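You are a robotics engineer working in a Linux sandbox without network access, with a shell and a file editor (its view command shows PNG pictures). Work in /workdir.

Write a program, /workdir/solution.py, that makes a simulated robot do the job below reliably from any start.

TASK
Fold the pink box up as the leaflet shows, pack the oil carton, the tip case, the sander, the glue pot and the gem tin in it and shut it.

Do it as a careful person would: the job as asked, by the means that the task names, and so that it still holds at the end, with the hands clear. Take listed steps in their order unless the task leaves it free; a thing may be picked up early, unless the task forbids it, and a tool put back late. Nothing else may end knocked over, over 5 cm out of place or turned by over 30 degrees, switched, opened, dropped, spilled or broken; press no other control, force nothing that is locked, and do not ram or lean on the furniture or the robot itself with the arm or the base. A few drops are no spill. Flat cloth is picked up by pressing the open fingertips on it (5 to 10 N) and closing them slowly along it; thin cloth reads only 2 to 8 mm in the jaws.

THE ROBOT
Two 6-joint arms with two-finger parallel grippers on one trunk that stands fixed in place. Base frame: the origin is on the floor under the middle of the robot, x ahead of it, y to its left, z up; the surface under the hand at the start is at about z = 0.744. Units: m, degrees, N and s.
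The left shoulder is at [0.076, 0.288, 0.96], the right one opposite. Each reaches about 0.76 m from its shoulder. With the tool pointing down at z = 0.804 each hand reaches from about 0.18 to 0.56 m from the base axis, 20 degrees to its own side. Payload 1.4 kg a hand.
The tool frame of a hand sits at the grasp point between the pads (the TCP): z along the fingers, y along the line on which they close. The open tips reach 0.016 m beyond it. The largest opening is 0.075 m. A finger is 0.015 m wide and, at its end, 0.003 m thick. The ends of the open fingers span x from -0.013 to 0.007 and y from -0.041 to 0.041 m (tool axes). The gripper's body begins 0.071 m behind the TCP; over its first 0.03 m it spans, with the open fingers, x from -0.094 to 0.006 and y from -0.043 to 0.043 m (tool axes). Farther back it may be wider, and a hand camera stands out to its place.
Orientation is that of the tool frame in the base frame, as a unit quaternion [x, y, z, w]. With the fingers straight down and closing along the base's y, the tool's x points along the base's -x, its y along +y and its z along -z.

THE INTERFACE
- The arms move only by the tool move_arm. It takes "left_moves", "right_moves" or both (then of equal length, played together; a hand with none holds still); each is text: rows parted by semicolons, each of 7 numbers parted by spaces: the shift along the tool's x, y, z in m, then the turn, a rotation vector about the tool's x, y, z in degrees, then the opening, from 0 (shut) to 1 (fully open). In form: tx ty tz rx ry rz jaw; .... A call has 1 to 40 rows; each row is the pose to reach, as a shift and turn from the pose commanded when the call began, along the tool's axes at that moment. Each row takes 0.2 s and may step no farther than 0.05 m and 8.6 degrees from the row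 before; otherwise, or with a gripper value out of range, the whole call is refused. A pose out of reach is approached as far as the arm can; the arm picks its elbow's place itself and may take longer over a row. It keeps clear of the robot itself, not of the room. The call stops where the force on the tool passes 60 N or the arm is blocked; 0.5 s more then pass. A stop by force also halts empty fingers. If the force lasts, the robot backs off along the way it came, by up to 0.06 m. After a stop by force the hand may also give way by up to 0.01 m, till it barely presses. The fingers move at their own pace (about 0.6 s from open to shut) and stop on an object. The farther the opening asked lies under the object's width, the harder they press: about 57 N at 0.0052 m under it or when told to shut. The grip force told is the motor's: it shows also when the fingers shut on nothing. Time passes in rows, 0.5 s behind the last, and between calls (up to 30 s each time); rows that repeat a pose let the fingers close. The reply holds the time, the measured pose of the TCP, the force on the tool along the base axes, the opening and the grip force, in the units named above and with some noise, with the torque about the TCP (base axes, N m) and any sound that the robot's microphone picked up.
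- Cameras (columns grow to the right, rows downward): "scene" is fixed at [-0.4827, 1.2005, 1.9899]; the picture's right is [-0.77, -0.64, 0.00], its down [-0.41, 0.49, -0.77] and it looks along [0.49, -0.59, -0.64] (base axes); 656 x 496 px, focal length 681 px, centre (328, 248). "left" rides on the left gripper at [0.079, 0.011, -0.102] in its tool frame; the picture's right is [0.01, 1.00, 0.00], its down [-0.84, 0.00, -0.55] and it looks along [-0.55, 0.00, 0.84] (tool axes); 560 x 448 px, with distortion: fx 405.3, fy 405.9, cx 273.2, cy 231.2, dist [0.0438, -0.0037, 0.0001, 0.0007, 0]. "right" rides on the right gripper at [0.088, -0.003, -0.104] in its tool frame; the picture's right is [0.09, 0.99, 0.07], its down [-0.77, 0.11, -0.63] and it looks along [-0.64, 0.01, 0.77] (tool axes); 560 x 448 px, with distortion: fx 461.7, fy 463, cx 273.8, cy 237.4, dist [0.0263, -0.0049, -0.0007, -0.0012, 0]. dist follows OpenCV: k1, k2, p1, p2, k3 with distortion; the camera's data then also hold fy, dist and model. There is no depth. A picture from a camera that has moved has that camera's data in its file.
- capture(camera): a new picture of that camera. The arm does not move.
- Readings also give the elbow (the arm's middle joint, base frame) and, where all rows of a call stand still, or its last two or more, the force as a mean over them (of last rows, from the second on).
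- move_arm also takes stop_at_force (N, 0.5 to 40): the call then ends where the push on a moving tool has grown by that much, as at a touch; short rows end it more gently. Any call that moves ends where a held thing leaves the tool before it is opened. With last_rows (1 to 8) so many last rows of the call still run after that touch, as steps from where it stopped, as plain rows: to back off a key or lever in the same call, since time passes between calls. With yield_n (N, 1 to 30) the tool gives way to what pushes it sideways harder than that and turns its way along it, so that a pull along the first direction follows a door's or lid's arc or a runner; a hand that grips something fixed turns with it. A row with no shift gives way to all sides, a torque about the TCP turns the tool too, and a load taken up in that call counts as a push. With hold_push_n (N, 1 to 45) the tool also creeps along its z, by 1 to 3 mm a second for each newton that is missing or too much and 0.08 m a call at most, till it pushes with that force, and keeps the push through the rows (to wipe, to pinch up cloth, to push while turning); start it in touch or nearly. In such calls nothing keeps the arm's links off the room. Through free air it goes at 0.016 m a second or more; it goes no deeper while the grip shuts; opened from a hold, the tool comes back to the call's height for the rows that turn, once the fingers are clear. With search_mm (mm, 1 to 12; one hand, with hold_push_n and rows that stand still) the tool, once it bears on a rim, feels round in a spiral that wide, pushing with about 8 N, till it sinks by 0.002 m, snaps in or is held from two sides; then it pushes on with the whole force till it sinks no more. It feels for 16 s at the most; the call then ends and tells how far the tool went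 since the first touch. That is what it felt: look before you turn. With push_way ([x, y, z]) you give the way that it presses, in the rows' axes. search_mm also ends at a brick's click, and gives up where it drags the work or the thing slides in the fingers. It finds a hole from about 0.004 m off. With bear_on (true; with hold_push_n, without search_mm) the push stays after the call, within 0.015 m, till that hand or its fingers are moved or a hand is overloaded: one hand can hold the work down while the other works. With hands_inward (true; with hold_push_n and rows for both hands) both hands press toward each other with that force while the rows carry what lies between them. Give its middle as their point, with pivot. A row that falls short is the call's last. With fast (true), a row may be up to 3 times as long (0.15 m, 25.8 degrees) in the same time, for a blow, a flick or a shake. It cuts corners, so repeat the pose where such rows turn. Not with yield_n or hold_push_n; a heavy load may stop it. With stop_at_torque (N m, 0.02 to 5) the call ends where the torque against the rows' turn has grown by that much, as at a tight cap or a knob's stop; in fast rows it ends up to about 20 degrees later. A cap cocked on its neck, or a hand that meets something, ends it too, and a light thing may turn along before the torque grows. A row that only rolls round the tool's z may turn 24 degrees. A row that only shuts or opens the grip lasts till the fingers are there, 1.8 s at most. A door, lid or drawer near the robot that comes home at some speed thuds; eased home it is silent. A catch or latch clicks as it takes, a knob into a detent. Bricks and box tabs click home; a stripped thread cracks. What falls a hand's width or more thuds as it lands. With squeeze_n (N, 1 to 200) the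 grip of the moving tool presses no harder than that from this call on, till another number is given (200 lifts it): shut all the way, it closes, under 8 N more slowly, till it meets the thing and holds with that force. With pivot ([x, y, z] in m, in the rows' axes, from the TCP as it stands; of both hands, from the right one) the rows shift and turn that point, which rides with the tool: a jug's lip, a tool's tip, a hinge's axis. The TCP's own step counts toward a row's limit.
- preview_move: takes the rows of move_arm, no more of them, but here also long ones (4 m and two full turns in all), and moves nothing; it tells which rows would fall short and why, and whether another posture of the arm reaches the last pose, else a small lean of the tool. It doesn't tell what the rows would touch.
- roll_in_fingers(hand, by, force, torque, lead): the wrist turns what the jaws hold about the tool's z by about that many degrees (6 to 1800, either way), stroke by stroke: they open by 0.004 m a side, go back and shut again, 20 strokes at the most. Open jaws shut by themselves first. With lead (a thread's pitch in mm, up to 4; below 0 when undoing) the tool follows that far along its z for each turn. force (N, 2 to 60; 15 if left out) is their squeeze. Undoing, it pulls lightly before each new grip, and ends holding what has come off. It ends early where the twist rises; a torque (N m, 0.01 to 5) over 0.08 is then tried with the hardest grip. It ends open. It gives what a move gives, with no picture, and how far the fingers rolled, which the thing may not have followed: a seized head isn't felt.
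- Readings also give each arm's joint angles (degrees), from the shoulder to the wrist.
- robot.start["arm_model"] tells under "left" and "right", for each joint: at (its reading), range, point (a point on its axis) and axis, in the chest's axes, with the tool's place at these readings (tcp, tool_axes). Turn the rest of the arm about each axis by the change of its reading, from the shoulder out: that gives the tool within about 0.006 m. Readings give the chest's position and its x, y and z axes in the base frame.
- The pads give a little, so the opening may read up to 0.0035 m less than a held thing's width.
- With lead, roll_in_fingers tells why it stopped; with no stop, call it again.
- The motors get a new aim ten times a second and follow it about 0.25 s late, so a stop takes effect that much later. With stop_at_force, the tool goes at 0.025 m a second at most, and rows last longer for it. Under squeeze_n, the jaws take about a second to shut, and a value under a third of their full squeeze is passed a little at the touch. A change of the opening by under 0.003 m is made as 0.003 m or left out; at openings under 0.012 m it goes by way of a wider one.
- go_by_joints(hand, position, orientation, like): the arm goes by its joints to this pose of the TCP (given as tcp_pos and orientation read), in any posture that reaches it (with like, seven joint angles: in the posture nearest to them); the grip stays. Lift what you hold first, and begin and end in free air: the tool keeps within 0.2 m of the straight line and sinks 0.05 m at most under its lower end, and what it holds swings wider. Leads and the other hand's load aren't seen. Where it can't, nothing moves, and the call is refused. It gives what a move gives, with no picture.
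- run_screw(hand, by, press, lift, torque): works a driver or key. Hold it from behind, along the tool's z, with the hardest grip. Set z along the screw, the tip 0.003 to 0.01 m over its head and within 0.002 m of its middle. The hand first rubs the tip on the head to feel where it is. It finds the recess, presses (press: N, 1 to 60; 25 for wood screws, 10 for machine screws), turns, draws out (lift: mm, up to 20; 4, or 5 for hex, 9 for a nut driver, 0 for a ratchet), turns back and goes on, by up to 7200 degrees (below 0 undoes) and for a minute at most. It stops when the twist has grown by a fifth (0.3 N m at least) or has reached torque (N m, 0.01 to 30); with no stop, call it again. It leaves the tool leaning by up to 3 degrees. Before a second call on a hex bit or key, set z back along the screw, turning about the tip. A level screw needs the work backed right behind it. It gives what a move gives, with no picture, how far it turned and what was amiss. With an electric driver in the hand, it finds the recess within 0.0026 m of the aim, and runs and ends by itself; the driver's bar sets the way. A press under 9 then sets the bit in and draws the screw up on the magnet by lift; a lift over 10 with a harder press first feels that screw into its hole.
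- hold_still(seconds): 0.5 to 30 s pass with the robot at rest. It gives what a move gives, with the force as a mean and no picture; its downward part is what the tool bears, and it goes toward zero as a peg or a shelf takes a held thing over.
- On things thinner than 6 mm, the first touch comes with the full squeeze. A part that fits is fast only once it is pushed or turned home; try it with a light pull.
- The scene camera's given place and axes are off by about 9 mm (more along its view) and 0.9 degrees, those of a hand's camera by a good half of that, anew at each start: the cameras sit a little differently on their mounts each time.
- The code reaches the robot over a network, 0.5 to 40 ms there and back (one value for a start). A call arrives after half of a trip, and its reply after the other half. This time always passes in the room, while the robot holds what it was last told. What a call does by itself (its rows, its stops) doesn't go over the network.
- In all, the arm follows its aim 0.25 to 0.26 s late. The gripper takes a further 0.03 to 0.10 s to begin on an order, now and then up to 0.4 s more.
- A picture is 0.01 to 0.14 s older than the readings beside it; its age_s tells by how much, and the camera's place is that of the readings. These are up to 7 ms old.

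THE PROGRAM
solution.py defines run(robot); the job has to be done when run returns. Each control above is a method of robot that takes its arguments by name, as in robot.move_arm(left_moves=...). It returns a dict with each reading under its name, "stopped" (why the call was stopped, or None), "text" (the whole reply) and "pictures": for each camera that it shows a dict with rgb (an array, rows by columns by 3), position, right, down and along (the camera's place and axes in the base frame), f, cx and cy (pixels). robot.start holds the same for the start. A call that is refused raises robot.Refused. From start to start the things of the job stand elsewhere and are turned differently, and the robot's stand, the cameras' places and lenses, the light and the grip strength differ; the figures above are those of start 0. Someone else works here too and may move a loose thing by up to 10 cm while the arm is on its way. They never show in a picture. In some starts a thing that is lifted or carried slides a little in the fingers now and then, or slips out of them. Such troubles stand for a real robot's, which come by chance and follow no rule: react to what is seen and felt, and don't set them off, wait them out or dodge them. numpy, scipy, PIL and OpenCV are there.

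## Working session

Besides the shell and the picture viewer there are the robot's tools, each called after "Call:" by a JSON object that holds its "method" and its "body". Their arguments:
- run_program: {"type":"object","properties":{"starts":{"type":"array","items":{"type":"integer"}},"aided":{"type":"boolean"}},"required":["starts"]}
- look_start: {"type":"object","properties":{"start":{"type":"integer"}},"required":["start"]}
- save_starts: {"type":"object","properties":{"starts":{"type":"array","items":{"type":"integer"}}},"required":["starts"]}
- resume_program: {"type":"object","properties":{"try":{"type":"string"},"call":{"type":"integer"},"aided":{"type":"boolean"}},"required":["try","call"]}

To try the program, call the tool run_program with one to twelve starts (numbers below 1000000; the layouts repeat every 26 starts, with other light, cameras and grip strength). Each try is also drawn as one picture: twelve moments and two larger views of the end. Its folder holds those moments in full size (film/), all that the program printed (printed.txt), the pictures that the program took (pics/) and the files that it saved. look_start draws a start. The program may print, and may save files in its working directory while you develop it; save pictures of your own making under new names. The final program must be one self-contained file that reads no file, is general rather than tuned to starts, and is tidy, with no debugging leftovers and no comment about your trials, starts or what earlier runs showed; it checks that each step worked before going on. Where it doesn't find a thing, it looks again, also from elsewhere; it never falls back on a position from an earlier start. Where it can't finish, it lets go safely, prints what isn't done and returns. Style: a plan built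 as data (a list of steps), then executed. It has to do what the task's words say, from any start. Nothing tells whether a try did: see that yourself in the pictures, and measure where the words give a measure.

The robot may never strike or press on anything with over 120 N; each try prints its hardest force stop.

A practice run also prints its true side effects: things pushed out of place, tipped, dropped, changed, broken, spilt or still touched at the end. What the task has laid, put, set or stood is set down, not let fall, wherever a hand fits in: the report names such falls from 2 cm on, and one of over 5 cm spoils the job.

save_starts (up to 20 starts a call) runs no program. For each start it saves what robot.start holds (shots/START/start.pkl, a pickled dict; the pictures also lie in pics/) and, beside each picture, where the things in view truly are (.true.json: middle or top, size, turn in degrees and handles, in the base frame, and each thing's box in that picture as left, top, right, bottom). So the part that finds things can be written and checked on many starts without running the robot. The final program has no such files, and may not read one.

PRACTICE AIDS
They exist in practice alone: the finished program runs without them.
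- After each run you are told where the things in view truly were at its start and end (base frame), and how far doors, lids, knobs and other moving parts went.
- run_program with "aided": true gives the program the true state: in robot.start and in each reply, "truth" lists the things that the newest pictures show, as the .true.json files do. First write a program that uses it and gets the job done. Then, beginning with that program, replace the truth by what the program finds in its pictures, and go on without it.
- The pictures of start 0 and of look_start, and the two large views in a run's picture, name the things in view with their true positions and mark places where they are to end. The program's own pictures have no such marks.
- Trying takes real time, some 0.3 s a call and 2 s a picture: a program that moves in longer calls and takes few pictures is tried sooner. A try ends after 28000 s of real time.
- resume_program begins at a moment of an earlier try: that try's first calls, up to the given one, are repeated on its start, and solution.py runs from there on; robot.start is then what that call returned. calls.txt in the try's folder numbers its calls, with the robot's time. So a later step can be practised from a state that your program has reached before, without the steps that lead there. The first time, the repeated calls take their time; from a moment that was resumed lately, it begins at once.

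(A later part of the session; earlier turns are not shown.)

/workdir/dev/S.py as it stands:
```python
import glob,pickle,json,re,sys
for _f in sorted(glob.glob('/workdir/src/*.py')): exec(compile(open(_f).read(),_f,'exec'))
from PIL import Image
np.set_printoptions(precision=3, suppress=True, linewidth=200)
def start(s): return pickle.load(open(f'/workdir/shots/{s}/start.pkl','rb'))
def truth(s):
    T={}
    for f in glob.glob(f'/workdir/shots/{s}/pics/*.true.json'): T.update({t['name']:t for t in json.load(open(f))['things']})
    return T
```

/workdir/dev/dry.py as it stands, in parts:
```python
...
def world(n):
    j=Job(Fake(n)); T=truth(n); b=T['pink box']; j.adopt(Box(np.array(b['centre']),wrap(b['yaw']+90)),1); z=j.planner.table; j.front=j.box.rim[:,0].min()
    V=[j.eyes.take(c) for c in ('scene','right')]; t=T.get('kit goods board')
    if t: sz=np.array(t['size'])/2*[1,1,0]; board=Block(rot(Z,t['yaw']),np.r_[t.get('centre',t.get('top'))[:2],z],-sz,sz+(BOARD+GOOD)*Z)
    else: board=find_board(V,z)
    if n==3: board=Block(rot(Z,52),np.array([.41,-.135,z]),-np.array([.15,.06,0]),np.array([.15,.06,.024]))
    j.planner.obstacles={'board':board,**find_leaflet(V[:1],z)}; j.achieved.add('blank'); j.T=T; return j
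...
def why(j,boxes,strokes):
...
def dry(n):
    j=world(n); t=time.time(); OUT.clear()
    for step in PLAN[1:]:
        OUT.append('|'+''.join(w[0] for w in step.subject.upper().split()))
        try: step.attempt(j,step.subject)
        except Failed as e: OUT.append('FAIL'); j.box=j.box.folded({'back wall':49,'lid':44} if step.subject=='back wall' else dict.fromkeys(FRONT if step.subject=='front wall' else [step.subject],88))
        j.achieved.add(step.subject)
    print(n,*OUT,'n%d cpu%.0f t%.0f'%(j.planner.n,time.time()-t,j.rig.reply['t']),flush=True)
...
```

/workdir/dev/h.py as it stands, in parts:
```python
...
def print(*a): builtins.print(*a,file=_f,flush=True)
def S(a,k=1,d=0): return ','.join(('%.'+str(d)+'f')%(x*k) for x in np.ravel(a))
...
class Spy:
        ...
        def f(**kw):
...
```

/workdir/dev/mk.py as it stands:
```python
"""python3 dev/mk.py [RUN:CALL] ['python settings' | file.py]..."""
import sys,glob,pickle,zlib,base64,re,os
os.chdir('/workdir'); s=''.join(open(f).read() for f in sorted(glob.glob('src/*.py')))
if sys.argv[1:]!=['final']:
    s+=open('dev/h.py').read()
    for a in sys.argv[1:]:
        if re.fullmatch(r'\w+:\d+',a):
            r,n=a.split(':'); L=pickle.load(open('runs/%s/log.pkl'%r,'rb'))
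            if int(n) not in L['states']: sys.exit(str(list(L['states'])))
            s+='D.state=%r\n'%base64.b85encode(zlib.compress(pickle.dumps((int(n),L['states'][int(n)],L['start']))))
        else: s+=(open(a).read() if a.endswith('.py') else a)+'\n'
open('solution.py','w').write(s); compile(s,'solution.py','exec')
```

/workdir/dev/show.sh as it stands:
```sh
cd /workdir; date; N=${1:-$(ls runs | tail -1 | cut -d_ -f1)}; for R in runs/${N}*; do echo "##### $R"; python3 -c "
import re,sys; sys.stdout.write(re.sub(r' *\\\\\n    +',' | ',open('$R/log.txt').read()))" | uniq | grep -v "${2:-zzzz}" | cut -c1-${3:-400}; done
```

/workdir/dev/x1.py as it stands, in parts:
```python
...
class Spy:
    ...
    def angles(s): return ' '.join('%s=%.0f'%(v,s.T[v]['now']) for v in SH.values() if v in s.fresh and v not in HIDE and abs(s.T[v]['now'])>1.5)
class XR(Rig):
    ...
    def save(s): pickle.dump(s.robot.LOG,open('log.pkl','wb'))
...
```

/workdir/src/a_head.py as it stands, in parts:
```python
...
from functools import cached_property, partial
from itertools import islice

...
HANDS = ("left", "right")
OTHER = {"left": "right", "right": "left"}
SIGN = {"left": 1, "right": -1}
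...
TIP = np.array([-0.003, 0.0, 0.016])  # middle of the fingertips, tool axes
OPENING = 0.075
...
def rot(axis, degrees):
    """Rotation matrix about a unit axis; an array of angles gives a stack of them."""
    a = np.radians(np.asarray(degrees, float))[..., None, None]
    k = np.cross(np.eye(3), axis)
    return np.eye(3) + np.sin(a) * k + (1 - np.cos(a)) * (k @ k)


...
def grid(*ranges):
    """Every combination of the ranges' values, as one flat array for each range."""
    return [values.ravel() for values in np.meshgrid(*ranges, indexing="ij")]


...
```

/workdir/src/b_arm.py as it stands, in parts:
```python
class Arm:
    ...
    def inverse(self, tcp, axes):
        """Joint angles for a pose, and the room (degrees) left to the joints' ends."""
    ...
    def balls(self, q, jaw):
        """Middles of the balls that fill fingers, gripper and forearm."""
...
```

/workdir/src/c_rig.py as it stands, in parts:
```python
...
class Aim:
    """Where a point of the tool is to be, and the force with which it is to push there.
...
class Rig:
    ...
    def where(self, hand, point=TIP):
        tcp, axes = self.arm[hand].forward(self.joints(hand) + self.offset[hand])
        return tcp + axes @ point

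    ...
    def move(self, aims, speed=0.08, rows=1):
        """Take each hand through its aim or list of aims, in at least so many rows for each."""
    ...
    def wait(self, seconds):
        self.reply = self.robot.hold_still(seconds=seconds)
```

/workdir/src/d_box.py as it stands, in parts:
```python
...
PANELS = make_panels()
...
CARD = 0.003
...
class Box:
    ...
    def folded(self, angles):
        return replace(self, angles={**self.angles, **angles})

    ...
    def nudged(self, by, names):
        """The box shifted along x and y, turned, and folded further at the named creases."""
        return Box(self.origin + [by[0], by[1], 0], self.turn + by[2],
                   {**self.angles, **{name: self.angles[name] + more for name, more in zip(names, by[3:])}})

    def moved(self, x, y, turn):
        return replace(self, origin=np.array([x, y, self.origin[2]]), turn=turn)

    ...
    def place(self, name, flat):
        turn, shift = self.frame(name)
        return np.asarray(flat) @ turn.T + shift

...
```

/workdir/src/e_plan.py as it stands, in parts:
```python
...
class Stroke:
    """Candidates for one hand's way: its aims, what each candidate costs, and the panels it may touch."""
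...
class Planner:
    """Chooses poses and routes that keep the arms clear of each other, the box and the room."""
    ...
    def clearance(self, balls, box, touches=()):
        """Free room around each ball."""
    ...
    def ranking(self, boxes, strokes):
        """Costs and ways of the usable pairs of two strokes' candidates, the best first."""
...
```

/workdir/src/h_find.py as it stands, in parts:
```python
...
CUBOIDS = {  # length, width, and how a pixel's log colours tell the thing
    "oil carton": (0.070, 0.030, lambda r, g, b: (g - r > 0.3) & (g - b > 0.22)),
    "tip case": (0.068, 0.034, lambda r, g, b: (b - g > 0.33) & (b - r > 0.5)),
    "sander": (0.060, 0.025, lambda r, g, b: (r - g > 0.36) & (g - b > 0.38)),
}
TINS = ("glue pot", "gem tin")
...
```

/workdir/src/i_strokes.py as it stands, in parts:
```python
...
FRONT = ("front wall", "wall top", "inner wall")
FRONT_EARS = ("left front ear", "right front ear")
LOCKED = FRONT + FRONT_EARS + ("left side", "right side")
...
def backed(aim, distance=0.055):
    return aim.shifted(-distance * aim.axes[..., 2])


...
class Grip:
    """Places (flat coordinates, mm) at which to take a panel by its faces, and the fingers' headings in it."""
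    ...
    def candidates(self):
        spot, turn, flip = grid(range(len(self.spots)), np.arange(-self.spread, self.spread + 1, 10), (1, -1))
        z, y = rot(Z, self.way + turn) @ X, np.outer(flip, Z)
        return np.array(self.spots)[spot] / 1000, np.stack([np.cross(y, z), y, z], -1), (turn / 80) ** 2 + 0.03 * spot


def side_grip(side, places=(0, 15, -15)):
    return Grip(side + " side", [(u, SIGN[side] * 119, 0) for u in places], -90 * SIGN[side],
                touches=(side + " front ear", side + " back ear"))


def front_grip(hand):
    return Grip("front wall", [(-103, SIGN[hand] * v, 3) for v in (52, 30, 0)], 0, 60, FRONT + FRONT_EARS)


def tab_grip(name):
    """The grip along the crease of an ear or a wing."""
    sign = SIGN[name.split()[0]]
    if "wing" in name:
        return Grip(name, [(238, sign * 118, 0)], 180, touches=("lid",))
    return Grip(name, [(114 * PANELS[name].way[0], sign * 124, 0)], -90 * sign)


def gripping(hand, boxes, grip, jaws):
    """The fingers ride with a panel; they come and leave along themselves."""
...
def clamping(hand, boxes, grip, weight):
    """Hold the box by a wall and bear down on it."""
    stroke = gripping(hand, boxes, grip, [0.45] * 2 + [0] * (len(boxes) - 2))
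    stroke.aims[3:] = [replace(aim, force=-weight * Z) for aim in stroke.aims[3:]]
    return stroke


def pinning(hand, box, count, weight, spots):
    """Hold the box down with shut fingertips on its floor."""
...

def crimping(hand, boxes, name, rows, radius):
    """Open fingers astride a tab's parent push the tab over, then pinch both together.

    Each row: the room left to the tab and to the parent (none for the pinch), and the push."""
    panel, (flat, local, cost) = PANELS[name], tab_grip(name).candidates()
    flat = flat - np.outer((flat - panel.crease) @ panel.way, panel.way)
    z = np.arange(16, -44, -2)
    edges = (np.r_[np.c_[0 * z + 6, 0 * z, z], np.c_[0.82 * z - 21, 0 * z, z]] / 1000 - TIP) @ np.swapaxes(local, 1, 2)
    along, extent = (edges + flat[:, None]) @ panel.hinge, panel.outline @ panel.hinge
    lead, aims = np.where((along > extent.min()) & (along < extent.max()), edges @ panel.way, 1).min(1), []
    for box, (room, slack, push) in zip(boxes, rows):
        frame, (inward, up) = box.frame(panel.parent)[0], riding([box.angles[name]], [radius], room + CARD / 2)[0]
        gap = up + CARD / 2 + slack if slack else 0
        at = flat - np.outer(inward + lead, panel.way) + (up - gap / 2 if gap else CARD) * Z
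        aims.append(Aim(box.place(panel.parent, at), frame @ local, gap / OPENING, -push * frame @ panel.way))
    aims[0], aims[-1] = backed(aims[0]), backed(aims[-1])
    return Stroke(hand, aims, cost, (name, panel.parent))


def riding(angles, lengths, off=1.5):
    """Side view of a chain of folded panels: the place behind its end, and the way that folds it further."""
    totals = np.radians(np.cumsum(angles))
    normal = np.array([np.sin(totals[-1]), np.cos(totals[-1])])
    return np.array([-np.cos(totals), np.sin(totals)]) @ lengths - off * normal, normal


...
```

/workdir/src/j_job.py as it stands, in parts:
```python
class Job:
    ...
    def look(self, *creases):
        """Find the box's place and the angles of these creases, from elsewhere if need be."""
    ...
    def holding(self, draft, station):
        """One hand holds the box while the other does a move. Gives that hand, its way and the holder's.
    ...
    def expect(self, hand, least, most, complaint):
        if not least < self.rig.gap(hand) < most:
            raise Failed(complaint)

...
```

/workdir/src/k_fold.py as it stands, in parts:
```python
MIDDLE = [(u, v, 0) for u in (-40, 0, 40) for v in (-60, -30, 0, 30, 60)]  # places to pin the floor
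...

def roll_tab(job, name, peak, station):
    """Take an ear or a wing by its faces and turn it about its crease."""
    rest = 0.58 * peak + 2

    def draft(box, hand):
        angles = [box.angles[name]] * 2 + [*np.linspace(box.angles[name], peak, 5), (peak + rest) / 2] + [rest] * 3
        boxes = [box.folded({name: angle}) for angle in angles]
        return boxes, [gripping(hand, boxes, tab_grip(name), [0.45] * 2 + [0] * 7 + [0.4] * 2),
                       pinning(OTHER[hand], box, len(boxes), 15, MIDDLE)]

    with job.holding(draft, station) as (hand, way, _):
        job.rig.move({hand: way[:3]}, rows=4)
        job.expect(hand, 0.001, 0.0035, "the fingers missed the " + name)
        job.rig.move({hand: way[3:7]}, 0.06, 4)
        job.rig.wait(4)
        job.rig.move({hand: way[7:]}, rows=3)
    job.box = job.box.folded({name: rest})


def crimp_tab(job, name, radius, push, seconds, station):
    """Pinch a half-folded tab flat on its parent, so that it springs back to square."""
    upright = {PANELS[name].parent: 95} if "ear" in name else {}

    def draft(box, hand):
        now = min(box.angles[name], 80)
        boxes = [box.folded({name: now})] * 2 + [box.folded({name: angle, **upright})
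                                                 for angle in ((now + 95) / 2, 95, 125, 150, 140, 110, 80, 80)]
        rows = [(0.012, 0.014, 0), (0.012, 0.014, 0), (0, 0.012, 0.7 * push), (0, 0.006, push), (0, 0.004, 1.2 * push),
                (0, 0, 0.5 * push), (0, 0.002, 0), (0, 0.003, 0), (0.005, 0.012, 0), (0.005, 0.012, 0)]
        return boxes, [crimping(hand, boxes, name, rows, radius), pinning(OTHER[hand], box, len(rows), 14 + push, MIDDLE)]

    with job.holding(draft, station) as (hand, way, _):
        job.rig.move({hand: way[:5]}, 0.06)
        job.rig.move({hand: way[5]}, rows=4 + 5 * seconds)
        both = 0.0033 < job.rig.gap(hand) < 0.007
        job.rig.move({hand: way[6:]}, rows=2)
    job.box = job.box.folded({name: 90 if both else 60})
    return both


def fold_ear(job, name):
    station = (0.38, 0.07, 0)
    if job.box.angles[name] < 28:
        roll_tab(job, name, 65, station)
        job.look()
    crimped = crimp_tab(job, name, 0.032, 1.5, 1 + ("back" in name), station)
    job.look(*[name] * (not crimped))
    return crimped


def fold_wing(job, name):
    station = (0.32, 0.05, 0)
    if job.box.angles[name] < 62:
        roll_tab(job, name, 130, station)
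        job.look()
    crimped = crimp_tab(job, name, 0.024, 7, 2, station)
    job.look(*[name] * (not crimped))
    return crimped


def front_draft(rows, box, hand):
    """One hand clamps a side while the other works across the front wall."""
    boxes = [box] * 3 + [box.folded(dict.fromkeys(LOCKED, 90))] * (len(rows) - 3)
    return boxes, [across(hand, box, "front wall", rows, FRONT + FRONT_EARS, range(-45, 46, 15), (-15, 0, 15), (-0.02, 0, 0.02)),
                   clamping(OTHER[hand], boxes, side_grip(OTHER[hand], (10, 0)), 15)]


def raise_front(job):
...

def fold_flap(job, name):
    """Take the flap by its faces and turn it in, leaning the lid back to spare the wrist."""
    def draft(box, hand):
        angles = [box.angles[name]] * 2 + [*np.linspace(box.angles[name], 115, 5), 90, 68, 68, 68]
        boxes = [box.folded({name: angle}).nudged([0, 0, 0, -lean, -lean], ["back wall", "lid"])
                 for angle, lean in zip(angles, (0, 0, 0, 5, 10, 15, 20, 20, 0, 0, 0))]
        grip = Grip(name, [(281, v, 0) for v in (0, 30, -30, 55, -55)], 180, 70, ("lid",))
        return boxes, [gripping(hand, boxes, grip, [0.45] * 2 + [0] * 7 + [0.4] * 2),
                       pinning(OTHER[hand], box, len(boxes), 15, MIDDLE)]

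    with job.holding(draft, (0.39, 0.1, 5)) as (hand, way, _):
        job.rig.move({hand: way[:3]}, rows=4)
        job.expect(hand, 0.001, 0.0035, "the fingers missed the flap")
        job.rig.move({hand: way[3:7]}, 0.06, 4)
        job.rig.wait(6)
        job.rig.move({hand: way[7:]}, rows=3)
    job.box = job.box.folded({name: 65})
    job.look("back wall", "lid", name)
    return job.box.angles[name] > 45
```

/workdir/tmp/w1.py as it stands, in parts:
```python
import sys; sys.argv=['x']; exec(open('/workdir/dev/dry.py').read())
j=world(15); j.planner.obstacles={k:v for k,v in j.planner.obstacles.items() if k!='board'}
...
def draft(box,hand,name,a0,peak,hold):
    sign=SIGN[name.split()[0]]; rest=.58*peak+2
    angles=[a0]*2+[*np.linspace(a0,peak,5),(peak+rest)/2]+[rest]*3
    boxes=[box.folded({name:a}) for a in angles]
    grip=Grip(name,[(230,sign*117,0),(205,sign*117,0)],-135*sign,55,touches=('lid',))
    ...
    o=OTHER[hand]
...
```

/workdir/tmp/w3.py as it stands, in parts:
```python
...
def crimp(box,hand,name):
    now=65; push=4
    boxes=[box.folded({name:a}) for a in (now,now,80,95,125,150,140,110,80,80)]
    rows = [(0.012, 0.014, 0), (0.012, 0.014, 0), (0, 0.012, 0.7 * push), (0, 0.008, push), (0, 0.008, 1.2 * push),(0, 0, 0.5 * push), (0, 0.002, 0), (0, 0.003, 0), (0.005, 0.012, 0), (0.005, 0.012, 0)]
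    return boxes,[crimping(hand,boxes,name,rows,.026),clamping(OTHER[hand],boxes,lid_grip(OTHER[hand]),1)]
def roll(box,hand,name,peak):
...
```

```bash
cd /workdir && cat > tmp/ed.py <<'E'
exec(open('/workdir/dev/ed.py').read())
redef('i','crimping','''
def crimping(hand, boxes, name, rows, radius):
    """Open fingers astride a tab's parent push the tab over, then pinch both together.

    Each row: the room (mm) left to the tab and to the parent (none for the pinch), the push,
    and the turn by which the finger behind the parent leads."""
    panel, (flat, local, cost) = PANELS[name], tab_grip(name).candidates()
    flat = flat - np.outer((flat - panel.crease) @ panel.way, panel.way)
    z = np.arange(16, -44, -2)
    edges = (np.r_[np.c_[0 * z + 6, 0 * z, z], np.c_[0.82 * z - 21, 0 * z, z]] / 1000 - TIP) @ np.swapaxes(local, 1, 2)
    along, extent = (edges + flat[:, None]) @ panel.hinge, panel.outline @ panel.hinge
    lead, aims = np.where((along > extent.min()) & (along < extent.max()), edges @ panel.way, 1).min(1), []
    for box, (room, slack, push, turn) in zip(boxes, rows):
        frame, turned = box.frame(panel.parent)[0], rot(panel.hinge, -turn)
        inward, up = riding([box.angles[name]], [radius], room / 1000 + CARD / 2)[0]
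        gap = (up + CARD / 2 + slack / 1000) / turned[2, 2] if slack else 0
        at = flat - inward * panel.way + (up if gap else CARD) * Z - (np.outer(lead, panel.way) + gap / 2 * Z) @ turned.T
        aims.append(Aim(box.place(panel.parent, at), frame @ turned @ local, gap / OPENING, -push * frame @ panel.way))
    aims[0], aims[-1] = backed(aims[0]), backed(aims[-1])
    return Stroke(hand, aims, cost, (name, panel.parent))
''')
sub('i','''return Grip(name, [(238, sign * 118, 0)], 180, touches=("lid",))''','''return Grip(name, [(230, sign * 117, 0)], -140 * sign, 50, ("lid",))''')
E
python3 tmp/ed.py
cat > tmp/w4.py <<'E'
__name__='x'; exec(open('/workdir/tmp/w1.py').read()); __name__='__main__'
base=base.folded({'back wall':50,'lid':44})
def crimp(box,hand,name,g):
    boxes=[box.folded({name:a}).nudged([0,0,0,l,l],['back wall','lid']) for a,l in zip((74,74,82,100,125,150,140,110,94,94),(0,0,2,4,4,4,4,2,0,0))]
    rows=[(12,10,0,g)]*2+[(0,6,2,g),(0,3,4.5,g),(0,1,8,g/2),(0,0,4,0),(0,2,0,0),(0,3,0,0),(5,12,0,0),(5,12,0,0)]
    s=crimping(hand,boxes,name,rows,.026); s.cost=s.cost*0
    return boxes,[s,pinning(OTHER[hand],box,10,20,[(40,0,0),(15,0,0),(40,30*SIGN[OTHER[hand]],0)])]
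def c(d):
    r=next(j.planner.ranking(*d),(9,))
    if r[0]>6: return '-'
    a=r[1][d[1][0].hand][5 if len(d[0])==10 else 1].axes; L=d[0][1].frame('lid')[0].T@a
    return '%.1f(%d%s)'%(r[0],np.degrees(np.arctan2(abs(L[1,2]),-L[0,2])),'s' if L[1,0]*SIGN[d[1][0].hand]>0 else 't')
def one(st):
    out=[S(st[:2],100)+',%d'%st[2]]
    for hand in HANDS:
        name=hand+' wing'; box=base.moved(*st).folded({'left wing':94} if name[0]=='r' else {})
        out+=['|',c(draft(box,hand,name,0,125,'pin')),'crimp',*[c(crimp(box,hand,name,g)) for g in (0,15,28)]]
    return ' '.join(out)
import multiprocessing as mp
for s in mp.Pool(2).imap(one,[(x,y,t) for x in (.32,.39) for y in (0.02,.12,.22) for t in (-30,-10,10,30)]): print(s,flush=True)
E
time python3 tmp/w4.py
```

```text
32,2,-30 | - crimp 1.9(20t) - - | - crimp - 4.1(60s) 4.1(60s)
32,2,-10 | 0.7(50s) crimp 0.1(40t) 0.1(30t) 2.0(20t) | 1.1(40s) crimp 0.1(80s) 0.5(70s) 4.6(60s)
32,2,10 | 1.0(40s) crimp 0.3(50t) 0.2(50t) 0.3(50t) | 0.7(50s) crimp 0.1(40t) 0.1(40t) 2.1(20t)
32,2,30 | - crimp - - - | - crimp 2.1(20t) - -
32,12,-30 | - crimp 2.7(20t) - - | - crimp 3.6(60s) 3.6(60s) 3.6(60s)
32,12,-10 | 1.3(40s) crimp 0.1(40t) 1.5(20t) 3.8(20t) | 1.5(40s) crimp 0.2(80s) 0.1(80s) 0.5(70s)
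32,12,10 | - crimp 0.1(40t) 0.1(40t) 0.2(30t) | 1.0(50s) crimp 0.1(80s) 0.4(40t) -
32,12,30 | - crimp 0.6(70t) 0.6(70t) 0.6(30t) | - crimp - - -
32,22,-30 | - crimp - - - | - crimp 0.3(80s) 0.2(80s) 0.2(80s)
32,22,-10 | - crimp 1.6(20t) 4.2(20t) - | - crimp 0.2(80s) 0.2(80s) 0.2(80s)
32,22,10 | - crimp 0.1(40t) 0.4(30t) 1.7(20t) | - crimp 0.1(80s) 0.2(80s) -
32,22,30 | - crimp 0.1(40t) 0.1(40t) 0.2(30t) | - crimp - - -
39,2,-30 | - crimp - - - | 1.9(40s) crimp 0.4(70s) 0.2(80s) 0.4(70s)
39,2,-10 | 0.8(50s) crimp 0.1(40t) - - | 0.9(49s) crimp 0.1(80s) 0.4(70s) 3.4(40t)
39,2,10 | 0.6(49s) crimp 0.2(50t) 0.2(50t) 0.4(30t) | 0.7(50s) crimp 0.1(40t) - -
39,2,30 | 1.3(40s) crimp 0.3(80s) 0.3(80s) 0.7(70s) | - crimp - - -
39,12,-30 | - crimp - - - | - crimp 0.3(80s) 0.1(80s) 0.1(80s)
39,12,-10 | - crimp 1.1(30t) - - | - crimp 0.1(80s) 0.1(80s) 0.5(70s)
39,12,10 | 0.5(49s) crimp 0.1(40t) 0.2(30t) 1.7(20t) | 1.1(50s) crimp 0.1(40t) - -
39,12,30 | 0.7(50s) crimp 0.4(50t) 0.4(50t) 0.4(50t) | - crimp - - -
39,22,-30 | - crimp - - - | - crimp 0.1(80s) 0.2(80s) 0.1(80s)
39,22,-10 | - crimp - - - | - crimp 0.1(80s) 0.1(80s) 0.1(80s)
39,22,10 | 1.0(40s) crimp 0.2(30t) 1.8(20t) - | - crimp 0.1(80s) - -
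39,22,30 | 1.2(40s) crimp 0.1(40t) 0.1(40t) 0.3(30t) | - crimp - - -
real	0m14.721s
user	0m26.415s
sys	0m1.472s
```

```bash
cd /workdir && cat > tmp/w5.py <<'E'
__name__='x'; exec(open('/workdir/tmp/w1.py').read()); __name__='__main__'
def roll(box,hand,name,peak,lean,hold):
    rest=.58*peak+2
    angles=[0]*2+[*np.linspace(0,peak,5),(peak+rest)/2]+[rest]*3; leans=[0,0,*np.linspace(0,lean,5),lean/2+3,7,7,7]
    boxes=[box.folded({name:a}).nudged([0,0,0,l,l],['back wall','lid']) for a,l in zip(angles,leans)]
    g=gripping(hand,boxes,tab_grip(name),[.45]*2+[0]*7+[.4]*2); o=OTHER[hand]
    return boxes,[g,pinning(o,box,len(boxes),15,MIDDLE) if hold=='pin' else clamping(o,boxes,front_grip(o),12) if hold=='front' else clamping(o,boxes,side_grip(o,(0,-30)),12)]
def c(d): c=next(j.planner.ranking(*d),(9,))[0]; return '-' if c>6 else '%.1f'%c
def one(st):
    out=[S(st[:2],100)+',%d'%st[2]]
    for hand in HANDS:
        name=hand+' wing'; box=base.moved(*st).folded({'left wing':94} if name[0]=='r' else {})
        out+=['|',*['/'.join(c(roll(box,hand,name,122,l,h)) for h in ('pin','side')) for l in (-12,0,12,25)]]
    return ' '.join(out)
import multiprocessing as mp
for s in mp.Pool(2).imap(one,[(x,y,t) for x in (.34,.42) for y in (0.08,.22) for t in (-25,-10,5,20)]): print(s,flush=True)
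Planner.USABLE=50
for st in ((.39,.22,-10),(.39,.22,5)): why(j,*roll(base.moved(*st),'right','right wing',122,0,'side'))
E
time python3 tmp/w5.py
```

```text
34,8,-25 | -/- -/- -/- -/- | -/- -/- -/- -/-
34,8,-10 | 1.3/1.6 1.7/1.9 2.4/- -/- | -/- 1.5/0.9 -/- -/-
34,8,5 | 1.9/2.3 2.2/2.4 3.1/2.5 -/- | -/- 1.9/4.9 3.1/- -/-
34,8,20 | -/- -/- -/- -/- | -/- -/- -/- -/-
34,22,-25 | -/- -/- -/- -/- | -/- -/- -/- -/-
34,22,-10 | -/- -/- -/- -/- | -/- -/- -/- -/-
34,22,5 | -/- -/- -/- -/- | -/- -/- -/- -/-
34,22,20 | -/- -/- -/- -/- | -/- -/- -/- -/-
42,8,-25 | -/- -/- -/- -/- | -/- -/- -/- -/-
42,8,-10 | -/- -/- -/- -/- | -/- 0.9/0.3 2.9/1.4 -/-
42,8,5 | 3.1/3.0 1.0/0.9 1.4/1.0 -/- | -/- 0.6/0.2 5.2/2.0 -/-
42,8,20 | 1.4/1.2 0.9/0.7 1.5/1.4 -/- | -/- -/- -/- -/-
42,22,-25 | -/- -/- -/- -/- | -/- -/- -/- -/-
42,22,-10 | -/- -/- -/- -/- | -/- -/- -/- -/-
42,22,5 | -/- -/- -/- -/- | -/- -/- -/- -/-
42,22,20 | 0.9/0.8 1.0/0.8 1.1/0.8 -/- | -/- -/- -/- -/-Traceback (most recent call last):
  File "/workdir/tmp/w5.py", line 18, in <module>
    for st in ((.39,.22,-10),(.39,.22,5)): why(j,*roll(base.moved(*st),'right','right wing',122,0,'side'))
                                           ~~~^^^^^^^^^^^^^^^^^^^^^^^^^^^^^^^^^^^^^^^^^^^^^^^^^^^^^^^^^^^^
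  File "<string>", line 36, in why
StopIteration

real	0m8.590s
user	0m14.346s
sys	0m0.556s
```

```bash
cd /workdir && cat > tmp/w6.py <<'E'
s=open('/workdir/tmp/w5.py').read(); exec(s[:s.index('import multi')])
def diag(boxes,g,sel):
    arm=j.rig.arm[g.hand]; Q,R=map(np.array,zip(*(arm.inverse(*a.pose) for a in g.aims)))
    C=np.array([j.planner.clearance(arm.balls(q,a.jaw),b,g.touches) for q,a,b in zip(Q,g.aims,boxes)]); out=[]
    for i,lab in sel:
        k=R[:,i].argmin(); J=np.minimum(Q[k,i]-arm.limits[:,0],arm.limits[:,1]-Q[k,i]); c=C[:,i].min(0)
        out.append('%s:%.0fJ%d@%d c%.0fb%d@%d'%(lab,R[k,i],J.argmin()+1 if abs(J.min()-R[k,i])<1e-6 else 0,k,c.min()*1000,c.argmin(),C[:,i].min(1).argmin()))
    return ' | '.join(out)
spot,turn,flip=grid(range(1),np.arange(-50,51,10),(1,-1))
for st in ((.39,.22,-10),(.39,.22,-25),(.39,.22,5)):
    boxes,(g,_)=roll(base.moved(*st),'right','right wing',122,0,'side')
    for f in (1,-1): print(st,f,diag(boxes,g,[(i,40-turn[i]) for i in np.flatnonzero(flip==f)[::2]]))
E
python3 tmp/w6.py
```

```text
(0.39, 0.22, -10) 1 90:-146J0@6 c-21b37@10 | 70:-112J0@6 c-2b45@10 | 50:-89J0@6 c22b9@7 | 30:-80J0@6 c-1b11@8 | 10:-78J0@6 c-5b11@9 | -10:-143J0@0 c3b31@8
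(0.39, 0.22, -10) -1 90:-157J0@6 c-36b40@10 | 70:-119J0@6 c-15b40@10 | 50:-95J0@6 c3b45@10 | 30:-83J0@6 c17b22@8 | 10:-78J0@6 c13b22@5 | -10:-88J0@0 c-1b37@3
(0.39, 0.22, -25) 1 90:-165J0@6 c-38b45@7 | 70:-140J0@6 c-25b45@10 | 50:-106J0@6 c-10b45@10 | 30:-78J0@6 c-1b11@8 | 10:-55J0@6 c-12b29@7 | -10:-118J0@0 c-12b27@6
(0.39, 0.22, -25) -1 90:-175J0@6 c-66b40@10 | 70:-152J0@6 c-30b40@10 | 50:-123J0@6 c-27b45@10 | 30:-97J0@6 c-11b45@10 | 10:-73J0@6 c13b22@5 | -10:-59J0@0 c-1b26@7
(0.39, 0.22, 5) 1 90:-113J0@6 c-21b37@10 | 70:-60J0@6 c6b37@7 | 50:-68J0@6 c22b9@7 | 30:-83J0@6 c-1b11@7 | 10:-106J0@0 c-11b11@9 | -10:-166J0@0 c8b11@9
(0.39, 0.22, 5) -1 90:-127J0@6 c-24b40@10 | 70:-63J0@6 c-2b45@6 | 50:-62J0@6 c23b45@6 | 30:-70J0@6 c17b22@7 | 10:-84J0@6 c15b22@7 | -10:-121J0@0 c2b37@4
```

```bash
cd /workdir && cat > tmp/w7.py <<'E'
import sys; sys.argv=['x']; exec(open('/workdir/dev/dry.py').read())
ims=[]
for n in range(26):
    j=world(n); im=np.full((190,260,3),255,np.uint8); P=lambda p: np.int32(np.c_[(0.62-np.asarray(p)[:,1])*230,(0.85-np.asarray(p)[:,0])*230])
    for k,pn in PANELS.items(): cv2.polylines(im,[P(j.box.place(k,pn.outline))],True,(230,80,150))
    for k,b in j.planner.obstacles.items():
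        if b is None: continue
        c=np.array([[b.low[0],b.low[1],b.low[2]],[b.high[0],b.low[1],b.high[2]],[b.high[0],b.high[1],b.high[2]],[b.low[0],b.high[1],b.low[2]]])@b.turn.T+b.shift; cv2.polylines(im,[P(c)],True,(0,0,200))
    for k in (*CUBOIDS,*TINS):
        if k in j.T: cv2.circle(im,tuple(P([j.T[k]['centre']])[0].tolist()),4,(0,150,0),-1)
    for y in (.3,-.3): cv2.circle(im,tuple(P([[.06,y]])[0].tolist()),int(.54*230),(190,190,190))
    cv2.line(im,*map(lambda a:tuple(a.tolist()),P([[0,0],[.8,0]])),(200,200,200)); cv2.rectangle(im,(0,0),(259,189),(0,0,0)); cv2.putText(im,str(n),(3,15),0,.5,(0,0,0)); ims.append(im)
ims+=[ims[0]*0]*4
Image.fromarray(np.vstack([np.hstack(ims[i:i+6]) for i in range(0,30,6)])).save('/workdir/tmp/b.png')
E
time python3 tmp/w7.py
```

```text
real	0m16.016s
user	0m14.423s
sys	0m1.405s
```

View /workdir/tmp/b.png

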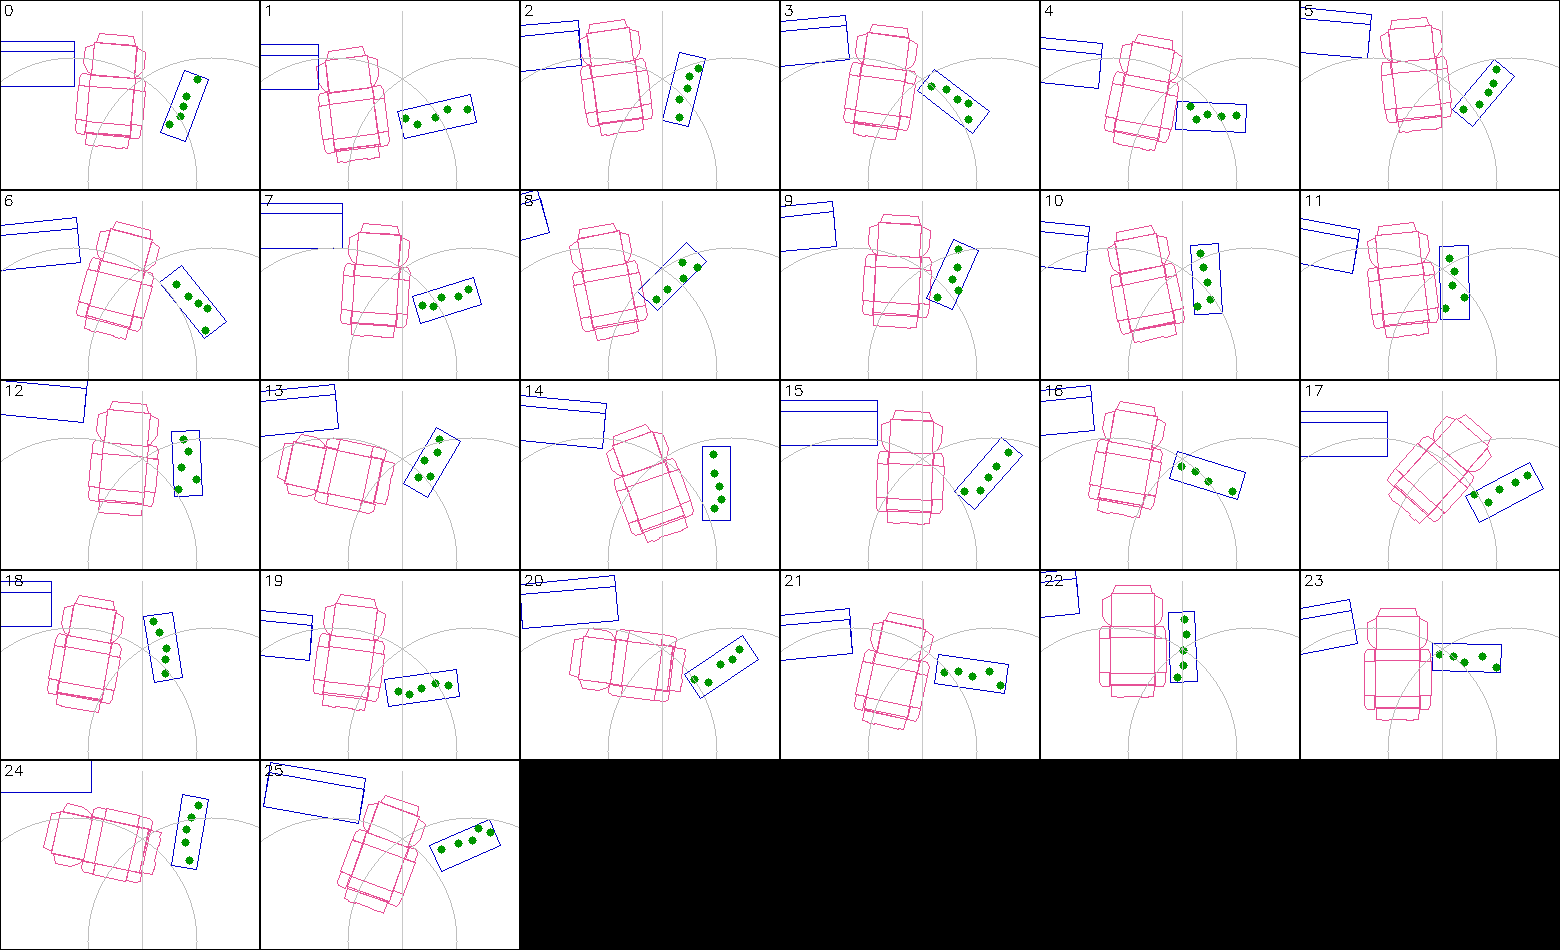

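```bash
cd /workdir
cat > tmp/ed.py <<'E'
exec(open('/workdir/dev/ed.py').read())
redef('k','roll_tab','''
def swung(box, name, angles, leans=repeat(0)):
    """States of the box with a tab at these angles, and both creases of the lid folded further by the leans."""
    return [box.folded({name: angle}).nudged([0, 0, 0, lean, lean], BACK) for angle, lean in zip(angles, leans)]


def roll_tab(job, name, peak, station, leans=(0, 0)):
    """Take a tab by its faces and turn it about its crease; the lid may lean at the peak and at the end."""
    now, rest = job.box.angles[name], 0.58 * peak + 2
    angles = [now] * 2 + [*np.linspace(now, peak, 5), (peak + rest) / 2] + [rest] * 3
    leans = [0, 0, *np.linspace(0, leans[0], 5), np.mean(leans)] + [leans[1]] * 3

    def draft(box, hand):
        boxes = swung(box, name, angles, leans)
        return boxes, [gripping(hand, boxes, tab_grip(name), [0.45] * 2 + [0] * 7 + [0.4] * 2),
                       pinning(OTHER[hand], box, len(boxes), 15, MIDDLE)]

    with job.holding(draft, station) as (hand, way, _):
        job.rig.move({hand: way[:3]}, rows=4)
        job.expect(hand, 0.001, 0.0035, "the fingers missed the " + name)
        job.rig.move({hand: way[3:7]}, 0.06, 4)
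        job.rig.wait(peak / 16)
        job.rig.move({hand: way[7:]}, rows=3)
    job.box = job.box.folded({name: rest})
''')
redef('k','crimp_tab','''
def crimp_tab(job, name, draft, seconds, station):
    """Pinch a half-folded tab flat on its parent, so that it springs back to square."""
    with job.holding(draft, station) as (hand, way, _):
        job.rig.move({hand: way[:5]}, 0.06)
        job.rig.move({hand: way[5]}, rows=4 + 5 * seconds)
        both = 0.0033 < job.rig.gap(hand) < 0.007
        job.rig.move({hand: way[6:]}, rows=2)
    job.box = job.box.folded({name: 90} if both else {})
    job.look(*[name] * (not both))
    return both
''')
redef('k','fold_ear','''
def fold_ear(job, name):
    rows = [(12, 14, 0, 0), (12, 14, 0, 0), (0, 12, 1, 0), (0, 6, 1.5, 0), (0, 4, 1.8, 0),
            (0, 0, 0.8, 0), (0, 2, 0, 0), (0, 3, 0, 0), (5, 12, 0, 0), (5, 12, 0, 0)]

    def draft(box, hand):
        now = min(box.angles[name], 80)
        boxes = swung(box, name, [now] * 2) + swung(box.folded({PANELS[name].parent: 95}), name,
                                                    ((now + 95) / 2, 95, 125, 150, 140, 110, 80, 80))
        return boxes, [crimping(hand, boxes, name, rows, 0.032), pinning(OTHER[hand], box, len(rows), 15, MIDDLE)]

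    if job.box.angles[name] < 28:
        roll_tab(job, name, 65, (0.38, 0.07, 0))
        job.look()
    return crimp_tab(job, name, draft, 1 + ("back" in name), (0.38, 0.07, 0))
''')
redef('k','fold_wing','''
def fold_wing(job, name):
    rows = [(12, 10, 0, 25), (12, 10, 0, 25), (0, 7, 2, 25), (0, 3, 4.5, 25), (0, 1, 8, 12),
            (0, 0, 4, 0), (0, 2, 0, 0), (0, 3, 0, 0), (5, 12, 0, 0), (5, 12, 0, 0)]
    sign = SIGN[name.split()[0]]

    def draft(box, hand):
        now = min(box.angles[name], 85)
        boxes = swung(box, name, (now, now, now + 8, 100, 125, 150, 140, 110, 94, 94), (0, 0, 2, 5, 5, 5, 4, 2, 0, 0))
        return boxes, [crimping(hand, boxes, name, rows, 0.026),
                       pinning(OTHER[hand], box, len(rows), 20, [(40, 0, 0), (15, 0, 0), (40, -30 * sign, 0)])]

    if job.box.angles[name] < 50:
        roll_tab(job, name, 104, (0.36, 0.08, 10 * sign), (0, 7))
        job.look(*BACK)
    return crimp_tab(job, name, draft, 2, (0.36, 0.08, 15 * sign))
''')
redef('k','fold_flap','''
def fold_flap(job, name):
    roll_tab(job, name, 115, (0.39, 0.1, 5), (-20, 0))
    job.look(*BACK, name)
    return job.box.angles[name] > 45
''')
redef('i','tab_grip','''
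def tab_grip(name):
    if name == "flap":
        return Grip(name, [(281, v, 0) for v in (0, 30, -30, 55, -55)], 180, 70, ("lid",))
    sign = SIGN[name.split()[0]]
    if "wing" in name:
        return Grip(name, [(230, sign * 117, 0)], -140 * sign, 50, ("lid",))
    return Grip(name, [(114 * PANELS[name].way[0], sign * 124, 0)], -90 * sign)
''')
sub('i','FRONT_EARS = (','BACK = ("back wall", "lid")\nFRONT_EARS = (')
sub('a','import islice','import islice, repeat')
E
python3 tmp/ed.py; python3 dev/mk.py 077_start15:562 'D.verbose=("fold_wing",);D.brief=True;D.snap=("scene",);D.tries=2'
```

```text
(no output)
```

Call:
{"method": "resume_program", "body": {"try": "077_start15", "call": 562, "aided": true}}

```text
start 15: the program ran to its end; ended at 857 s after 114 calls; force stops 0; side effects: none; picture: runs/078_start15/film.png
truly, at the start (base frame, m): pink box middle [0.407, 0.054, 0.741], turned -92.0 degrees; oil carton middle [0.534, -0.373, 0.757], turned 80.0 degrees; pink box inside top [0.409, 0.054, 0.742], turned -92.0 degrees; tip case middle [0.472, -0.321, 0.756], turned 96.0 degrees; sander middle [0.426, -0.288, 0.757], turned 80.0 degrees; glue pot middle [0.368, -0.253, 0.757], turned 171.0 degrees; gem tin middle [0.367, -0.18, 0.758], turned -13.0 degrees; pink box wall top middle [0.279, 0.059, 0.741], turned to -0.0 degrees (shut 90.0, open 0.0); pink box inner wall middle [0.252, 0.06, 0.741], turned to 0.0 degrees (shut 90.0, open 0.0); pink box front wall middle [0.307, 0.058, 0.741], turned to -0.0 degrees (shut 90.0, open 0.0); pink box right front ear middle [0.301, -0.063, 0.741], turned to -0.0 degrees (shut 90.0, open 0.0); kit goods board middle [0.444, -0.285, 0.744], turned -131.0 degrees; pink box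 right side middle [0.403, -0.066, 0.741], turned to 0.0 degrees (shut 90.0, open 0.0); pink box left front ear middle [0.309, 0.178, 0.741], turned to -0.0 degrees (shut 90.0, open 0.0); pink box left side middle [0.412, 0.175, 0.741], turned to 0.0 degrees (shut 90.0, open 0.0); pink box back wall middle [0.508, 0.051, 0.741], turned to -0.0 degrees (shut 90.0, open 0.0)
truly, at the end (base frame, m): pink box middle [0.371, 0.08, 0.741], turned -110.0 degrees; pink box inside top [0.372, 0.079, 0.742], turned -110.0 degrees; tip case middle [0.472, -0.321, 0.756], turned 96.0 degrees; sander middle [0.426, -0.288, 0.757], turned 80.0 degrees; glue pot middle [0.368, -0.253, 0.757], turned 171.0 degrees; gem tin middle [0.367, -0.18, 0.758], turned -13.0 degrees; pink box lid flap middle [0.464, 0.046, 0.926], turned to 65.0 degrees (shut 90.0, open 0.0); pink box right lid wing middle [0.429, -0.039, 0.85], turned to 90.8 degrees (shut 90.0, open 0.0); pink box lid middle [0.478, 0.041, 0.846], turned to 43.5 degrees (shut 90.0, open 0.0); pink box wall top middle [0.302, 0.105, 0.789], turned to 79.7 degrees (shut 90.0, open 0.0); pink box inner wall middle [0.305, 0.104, 0.766], turned to 99.3 degrees (shut 90.0, open 0.0); pink box front wall middle [0.298, 0.106, 0.765], turned to 89.5 degrees (shut 90.0, open 0.0); pink box right side middle [0.338, -0.01, 0.765], turned to 91.3 degrees (shut 90.0, open 0.0); pink box right back ear middle [0.416, -0.01, 0.764], turned to 90.0 degrees (shut 90.0, open 0.0); pink box left lid wing middle [0.491, 0.133, 0.85], turned to 94.2 degrees (shut 90.0, open 0.0); pink box left side middle [0.403, 0.171, 0.765], turned to 90.2 degrees (shut 90.0, open 0.0)
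truly, parts that move: pink box wall top turns from 90 (shut) to 0 (open) degrees: -0 at the start, -0 to 79.7 on the way, 79.7 at the end; pink box inner wall turns from 90 (shut) to 0 (open) degrees: 0 at the start, 0 to 99.3 on the way, 99.3 at the end; pink box front wall turns from 90 (shut) to 0 (open) degrees: -0 at the start, -0 to 89.5 on the way, 89.5 at the end; pink box right front ear turns from 90 (shut) to 0 (open) degrees: -0 at the start, -0 to -0 on the way, -0 at the end; pink box right side turns from 90 (shut) to 0 (open) degrees: 0 at the start, 0 to 91.4 on the way, 91.3 at the end; pink box left front ear turns from 90 (shut) to 0 (open) degrees: -0 at the start, -0 to 89.6 on the way, 89.6 at the end; pink box left side turns from 90 (shut) to 0 (open) degrees: 0 at the start, 0 to 90.2 on the way, 90.2 at the end; pink box back wall turns from 90 (shut) to 0 (open) degrees: -0 at the start, -0 to 56.7 on the way, 44.3 at the end
```

```bash
cd /workdir && bash dev/show.sh
```

```text
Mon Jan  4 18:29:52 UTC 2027
##### runs/078_start15
== right wing #562 t734 cpu0
 > fold_wing #562
  shift to 360,80 -20
  look v3 0.82 (356,82,-21) d -6,-2,1,-0.6 LS=90/? RS=90/91 LFE=90/? RFE=90/? LBE=90/? RBE=87/90 FW=90/90 WT=90/80 IW=90/99 BW=47/? LID=36/40 LW=96/94 RW=73/74
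  .stand right -,-,-,0.6,0.1,1.0,-,0.2,0.0,-,0.6 rej0 3s
     -1,1,-2 LS=90 RS=91 LBE=90 RBE=90 FW=90 WT=80 IW=99 BW=45 RW=74 | -5,2,3 | -11,1,-1  \
  glance v9 0.66 (357,82,-21) d -5,-2,0,-0.9 LS=90/90 LBE=91/90 BW=45/45 LID=39/40
     -0,-0,-2 LID=40 | 1,0,-1 | 2,3,3 BW=49 | 6,10,11 BW=57 LID=46 | 2,17,22 | -1,10,15 BW=53 | 1,1,5 | 0,1,2 BW=55 | -1,-0,-2 BW=49 LID=44 | -1,0,0 | -5,2,2 | 1,0,1 | -0,0,1 LW=94 \
  look v25 0.81 (357,83,-20) d -6,0,1,-0.4 BW=52/? LID=40/44
 > fold_wing #617
  .stand right -,0.4 rej0 0s
     -2,1,-2 | -5,2,2 | -10,0,-4  \
  glance v31 0.66 (358,82,-20) d -6,-1,0,-0.3 BW=51/49
     -2,0,-2 | 0,-0,1 | 0,1,2 RW=82 | 2,5,4 BW=55 RW=104 | 2,5,8 RW=128 | -2,2,6 LID=50 RW=172 | -1,2,3 RW=140 | 0,1,3 BW=51 LID=45 RW=108 | -0,1,2 RW=92 | -0,-0,-0 | -5,4,3 | 0,2,1 | 1,1,1  \
  look v47 0.84 (360,82,-20) d -6,-1,0,-0.2 RW=93/92
== flap #659 t817 cpu6
 > roll_tab #659
  .stand right 4.3,0.5 rej0 2s
  glance v50 0.74 (362,80,-20) d -6,-2,0,0.2 LBE=88/90 LID=43/44 RW=96/?
  look v53 0.81 (365,79,-20) d -6,-1,0,-0.2 BW=46/44 RW=93/91 FL=65/65
== end #676 t857 cpu9
```

```bash
cd /workdir
cat > tmp/w8.py <<'E'
__name__='x'; exec(open('/workdir/tmp/w1.py').read()); __name__='__main__'
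def roll(box,hand,name,now,peak,hold):
    rest=.58*peak+2
    boxes=swung(box,name,[now]*2+[*np.linspace(now,peak,5),(peak+rest)/2]+[rest]*3,[0]*7+[3,7,7,7])
    g=gripping(hand,boxes,tab_grip(name),[.45]*2+[0]*7+[.4]*2); o=OTHER[hand]
    return boxes,[g,pinning(o,box,len(boxes),15,MIDDLE) if hold=='pin' else clamping(o,boxes,front_grip(o),12) if hold=='front' else clamping(o,boxes,side_grip(o,(0,-30)),12)]
def c(d): c=next(j.planner.ranking(*d),(9,))[0]; return '-' if c>6 else '%.1f'%c
def one(st):
    out=[S(st[:2],100)+',%d'%st[2]]
    for hand in HANDS:
        name=hand+' wing'; box=base.moved(*st).folded({'left wing':94} if name[0]=='r' else {})
        out+=['|',*['/'.join(c(roll(box,hand,name,*l,h)) for h in ('pin','side')) for l in ((0,80),(48,130))]]
    return ' '.join(out)
import multiprocessing as mp
for s in mp.Pool(2).imap(one,[(x,y,t) for x in (.34,.42) for y in (0.08,.15,.22) for t in (-25,-10,5,20)]): print(s,flush=True)
E
time python3 tmp/w8.py
```

```text
34,8,-25 | -/- 4.5/2.8 | 3.4/3.4 -/-
34,8,-10 | 0.3/0.8 4.6/3.6 | 0.1/0.4 2.7/2.6
34,8,5 | 0.5/1.0 5.5/4.4 | 0.1/4.3 2.9/5.6
34,8,20 | -/- -/- | 5.4/- 2.1/4.3
34,15,-25 | -/- 4.2/- | 3.5/3.4 -/-
34,15,-10 | 3.9/4.4 3.2/3.6 | 0.3/3.1 -/-
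34,15,5 | 0.3/0.7 -/- | 0.2/5.0 -/-
34,15,20 | -/- -/- | 4.5/- 4.2/-
34,22,-25 | -/- 1.5/4.4 | 3.5/3.5 -/-
34,22,-10 | -/- 3.7/- | 0.2/3.1 -/-
34,22,5 | 1.9/2.2 -/- | 0.2/5.0 -/-
34,22,20 | 3.5/3.5 -/- | -/- -/-
42,8,-25 | -/- 1.2/1.1 | 0.1/0.2 -/-
42,8,-10 | -/- 1.3/1.5 | 0.2/0.2 -/-
42,8,5 | 0.1/0.2 2.2/2.3 | 0.2/0.2 3.5/0.7
42,8,20 | 0.1/0.2 2.0/0.8 | -/- 4.2/1.0
42,15,-25 | -/- 1.2/1.1 | 0.1/0.2 -/-
42,15,-10 | -/- 1.2/1.5 | 0.1/0.2 -/-
42,15,5 | 0.9/0.9 2.8/2.6 | 0.3/0.3 -/-
42,15,20 | 0.2/0.2 2.9/2.5 | -/- -/3.2
42,22,-25 | -/- 1.1/- | 0.1/0.2 -/-
42,22,-10 | -/- 1.4/1.7 | 0.2/0.2 -/-
42,22,5 | -/- 3.4/2.7 | 0.3/0.3 -/-
42,22,20 | 0.2/0.2 2.3/2.5 | -/- -/-
real	0m15.822s
user	0m27.203s
sys	0m1.187s
```

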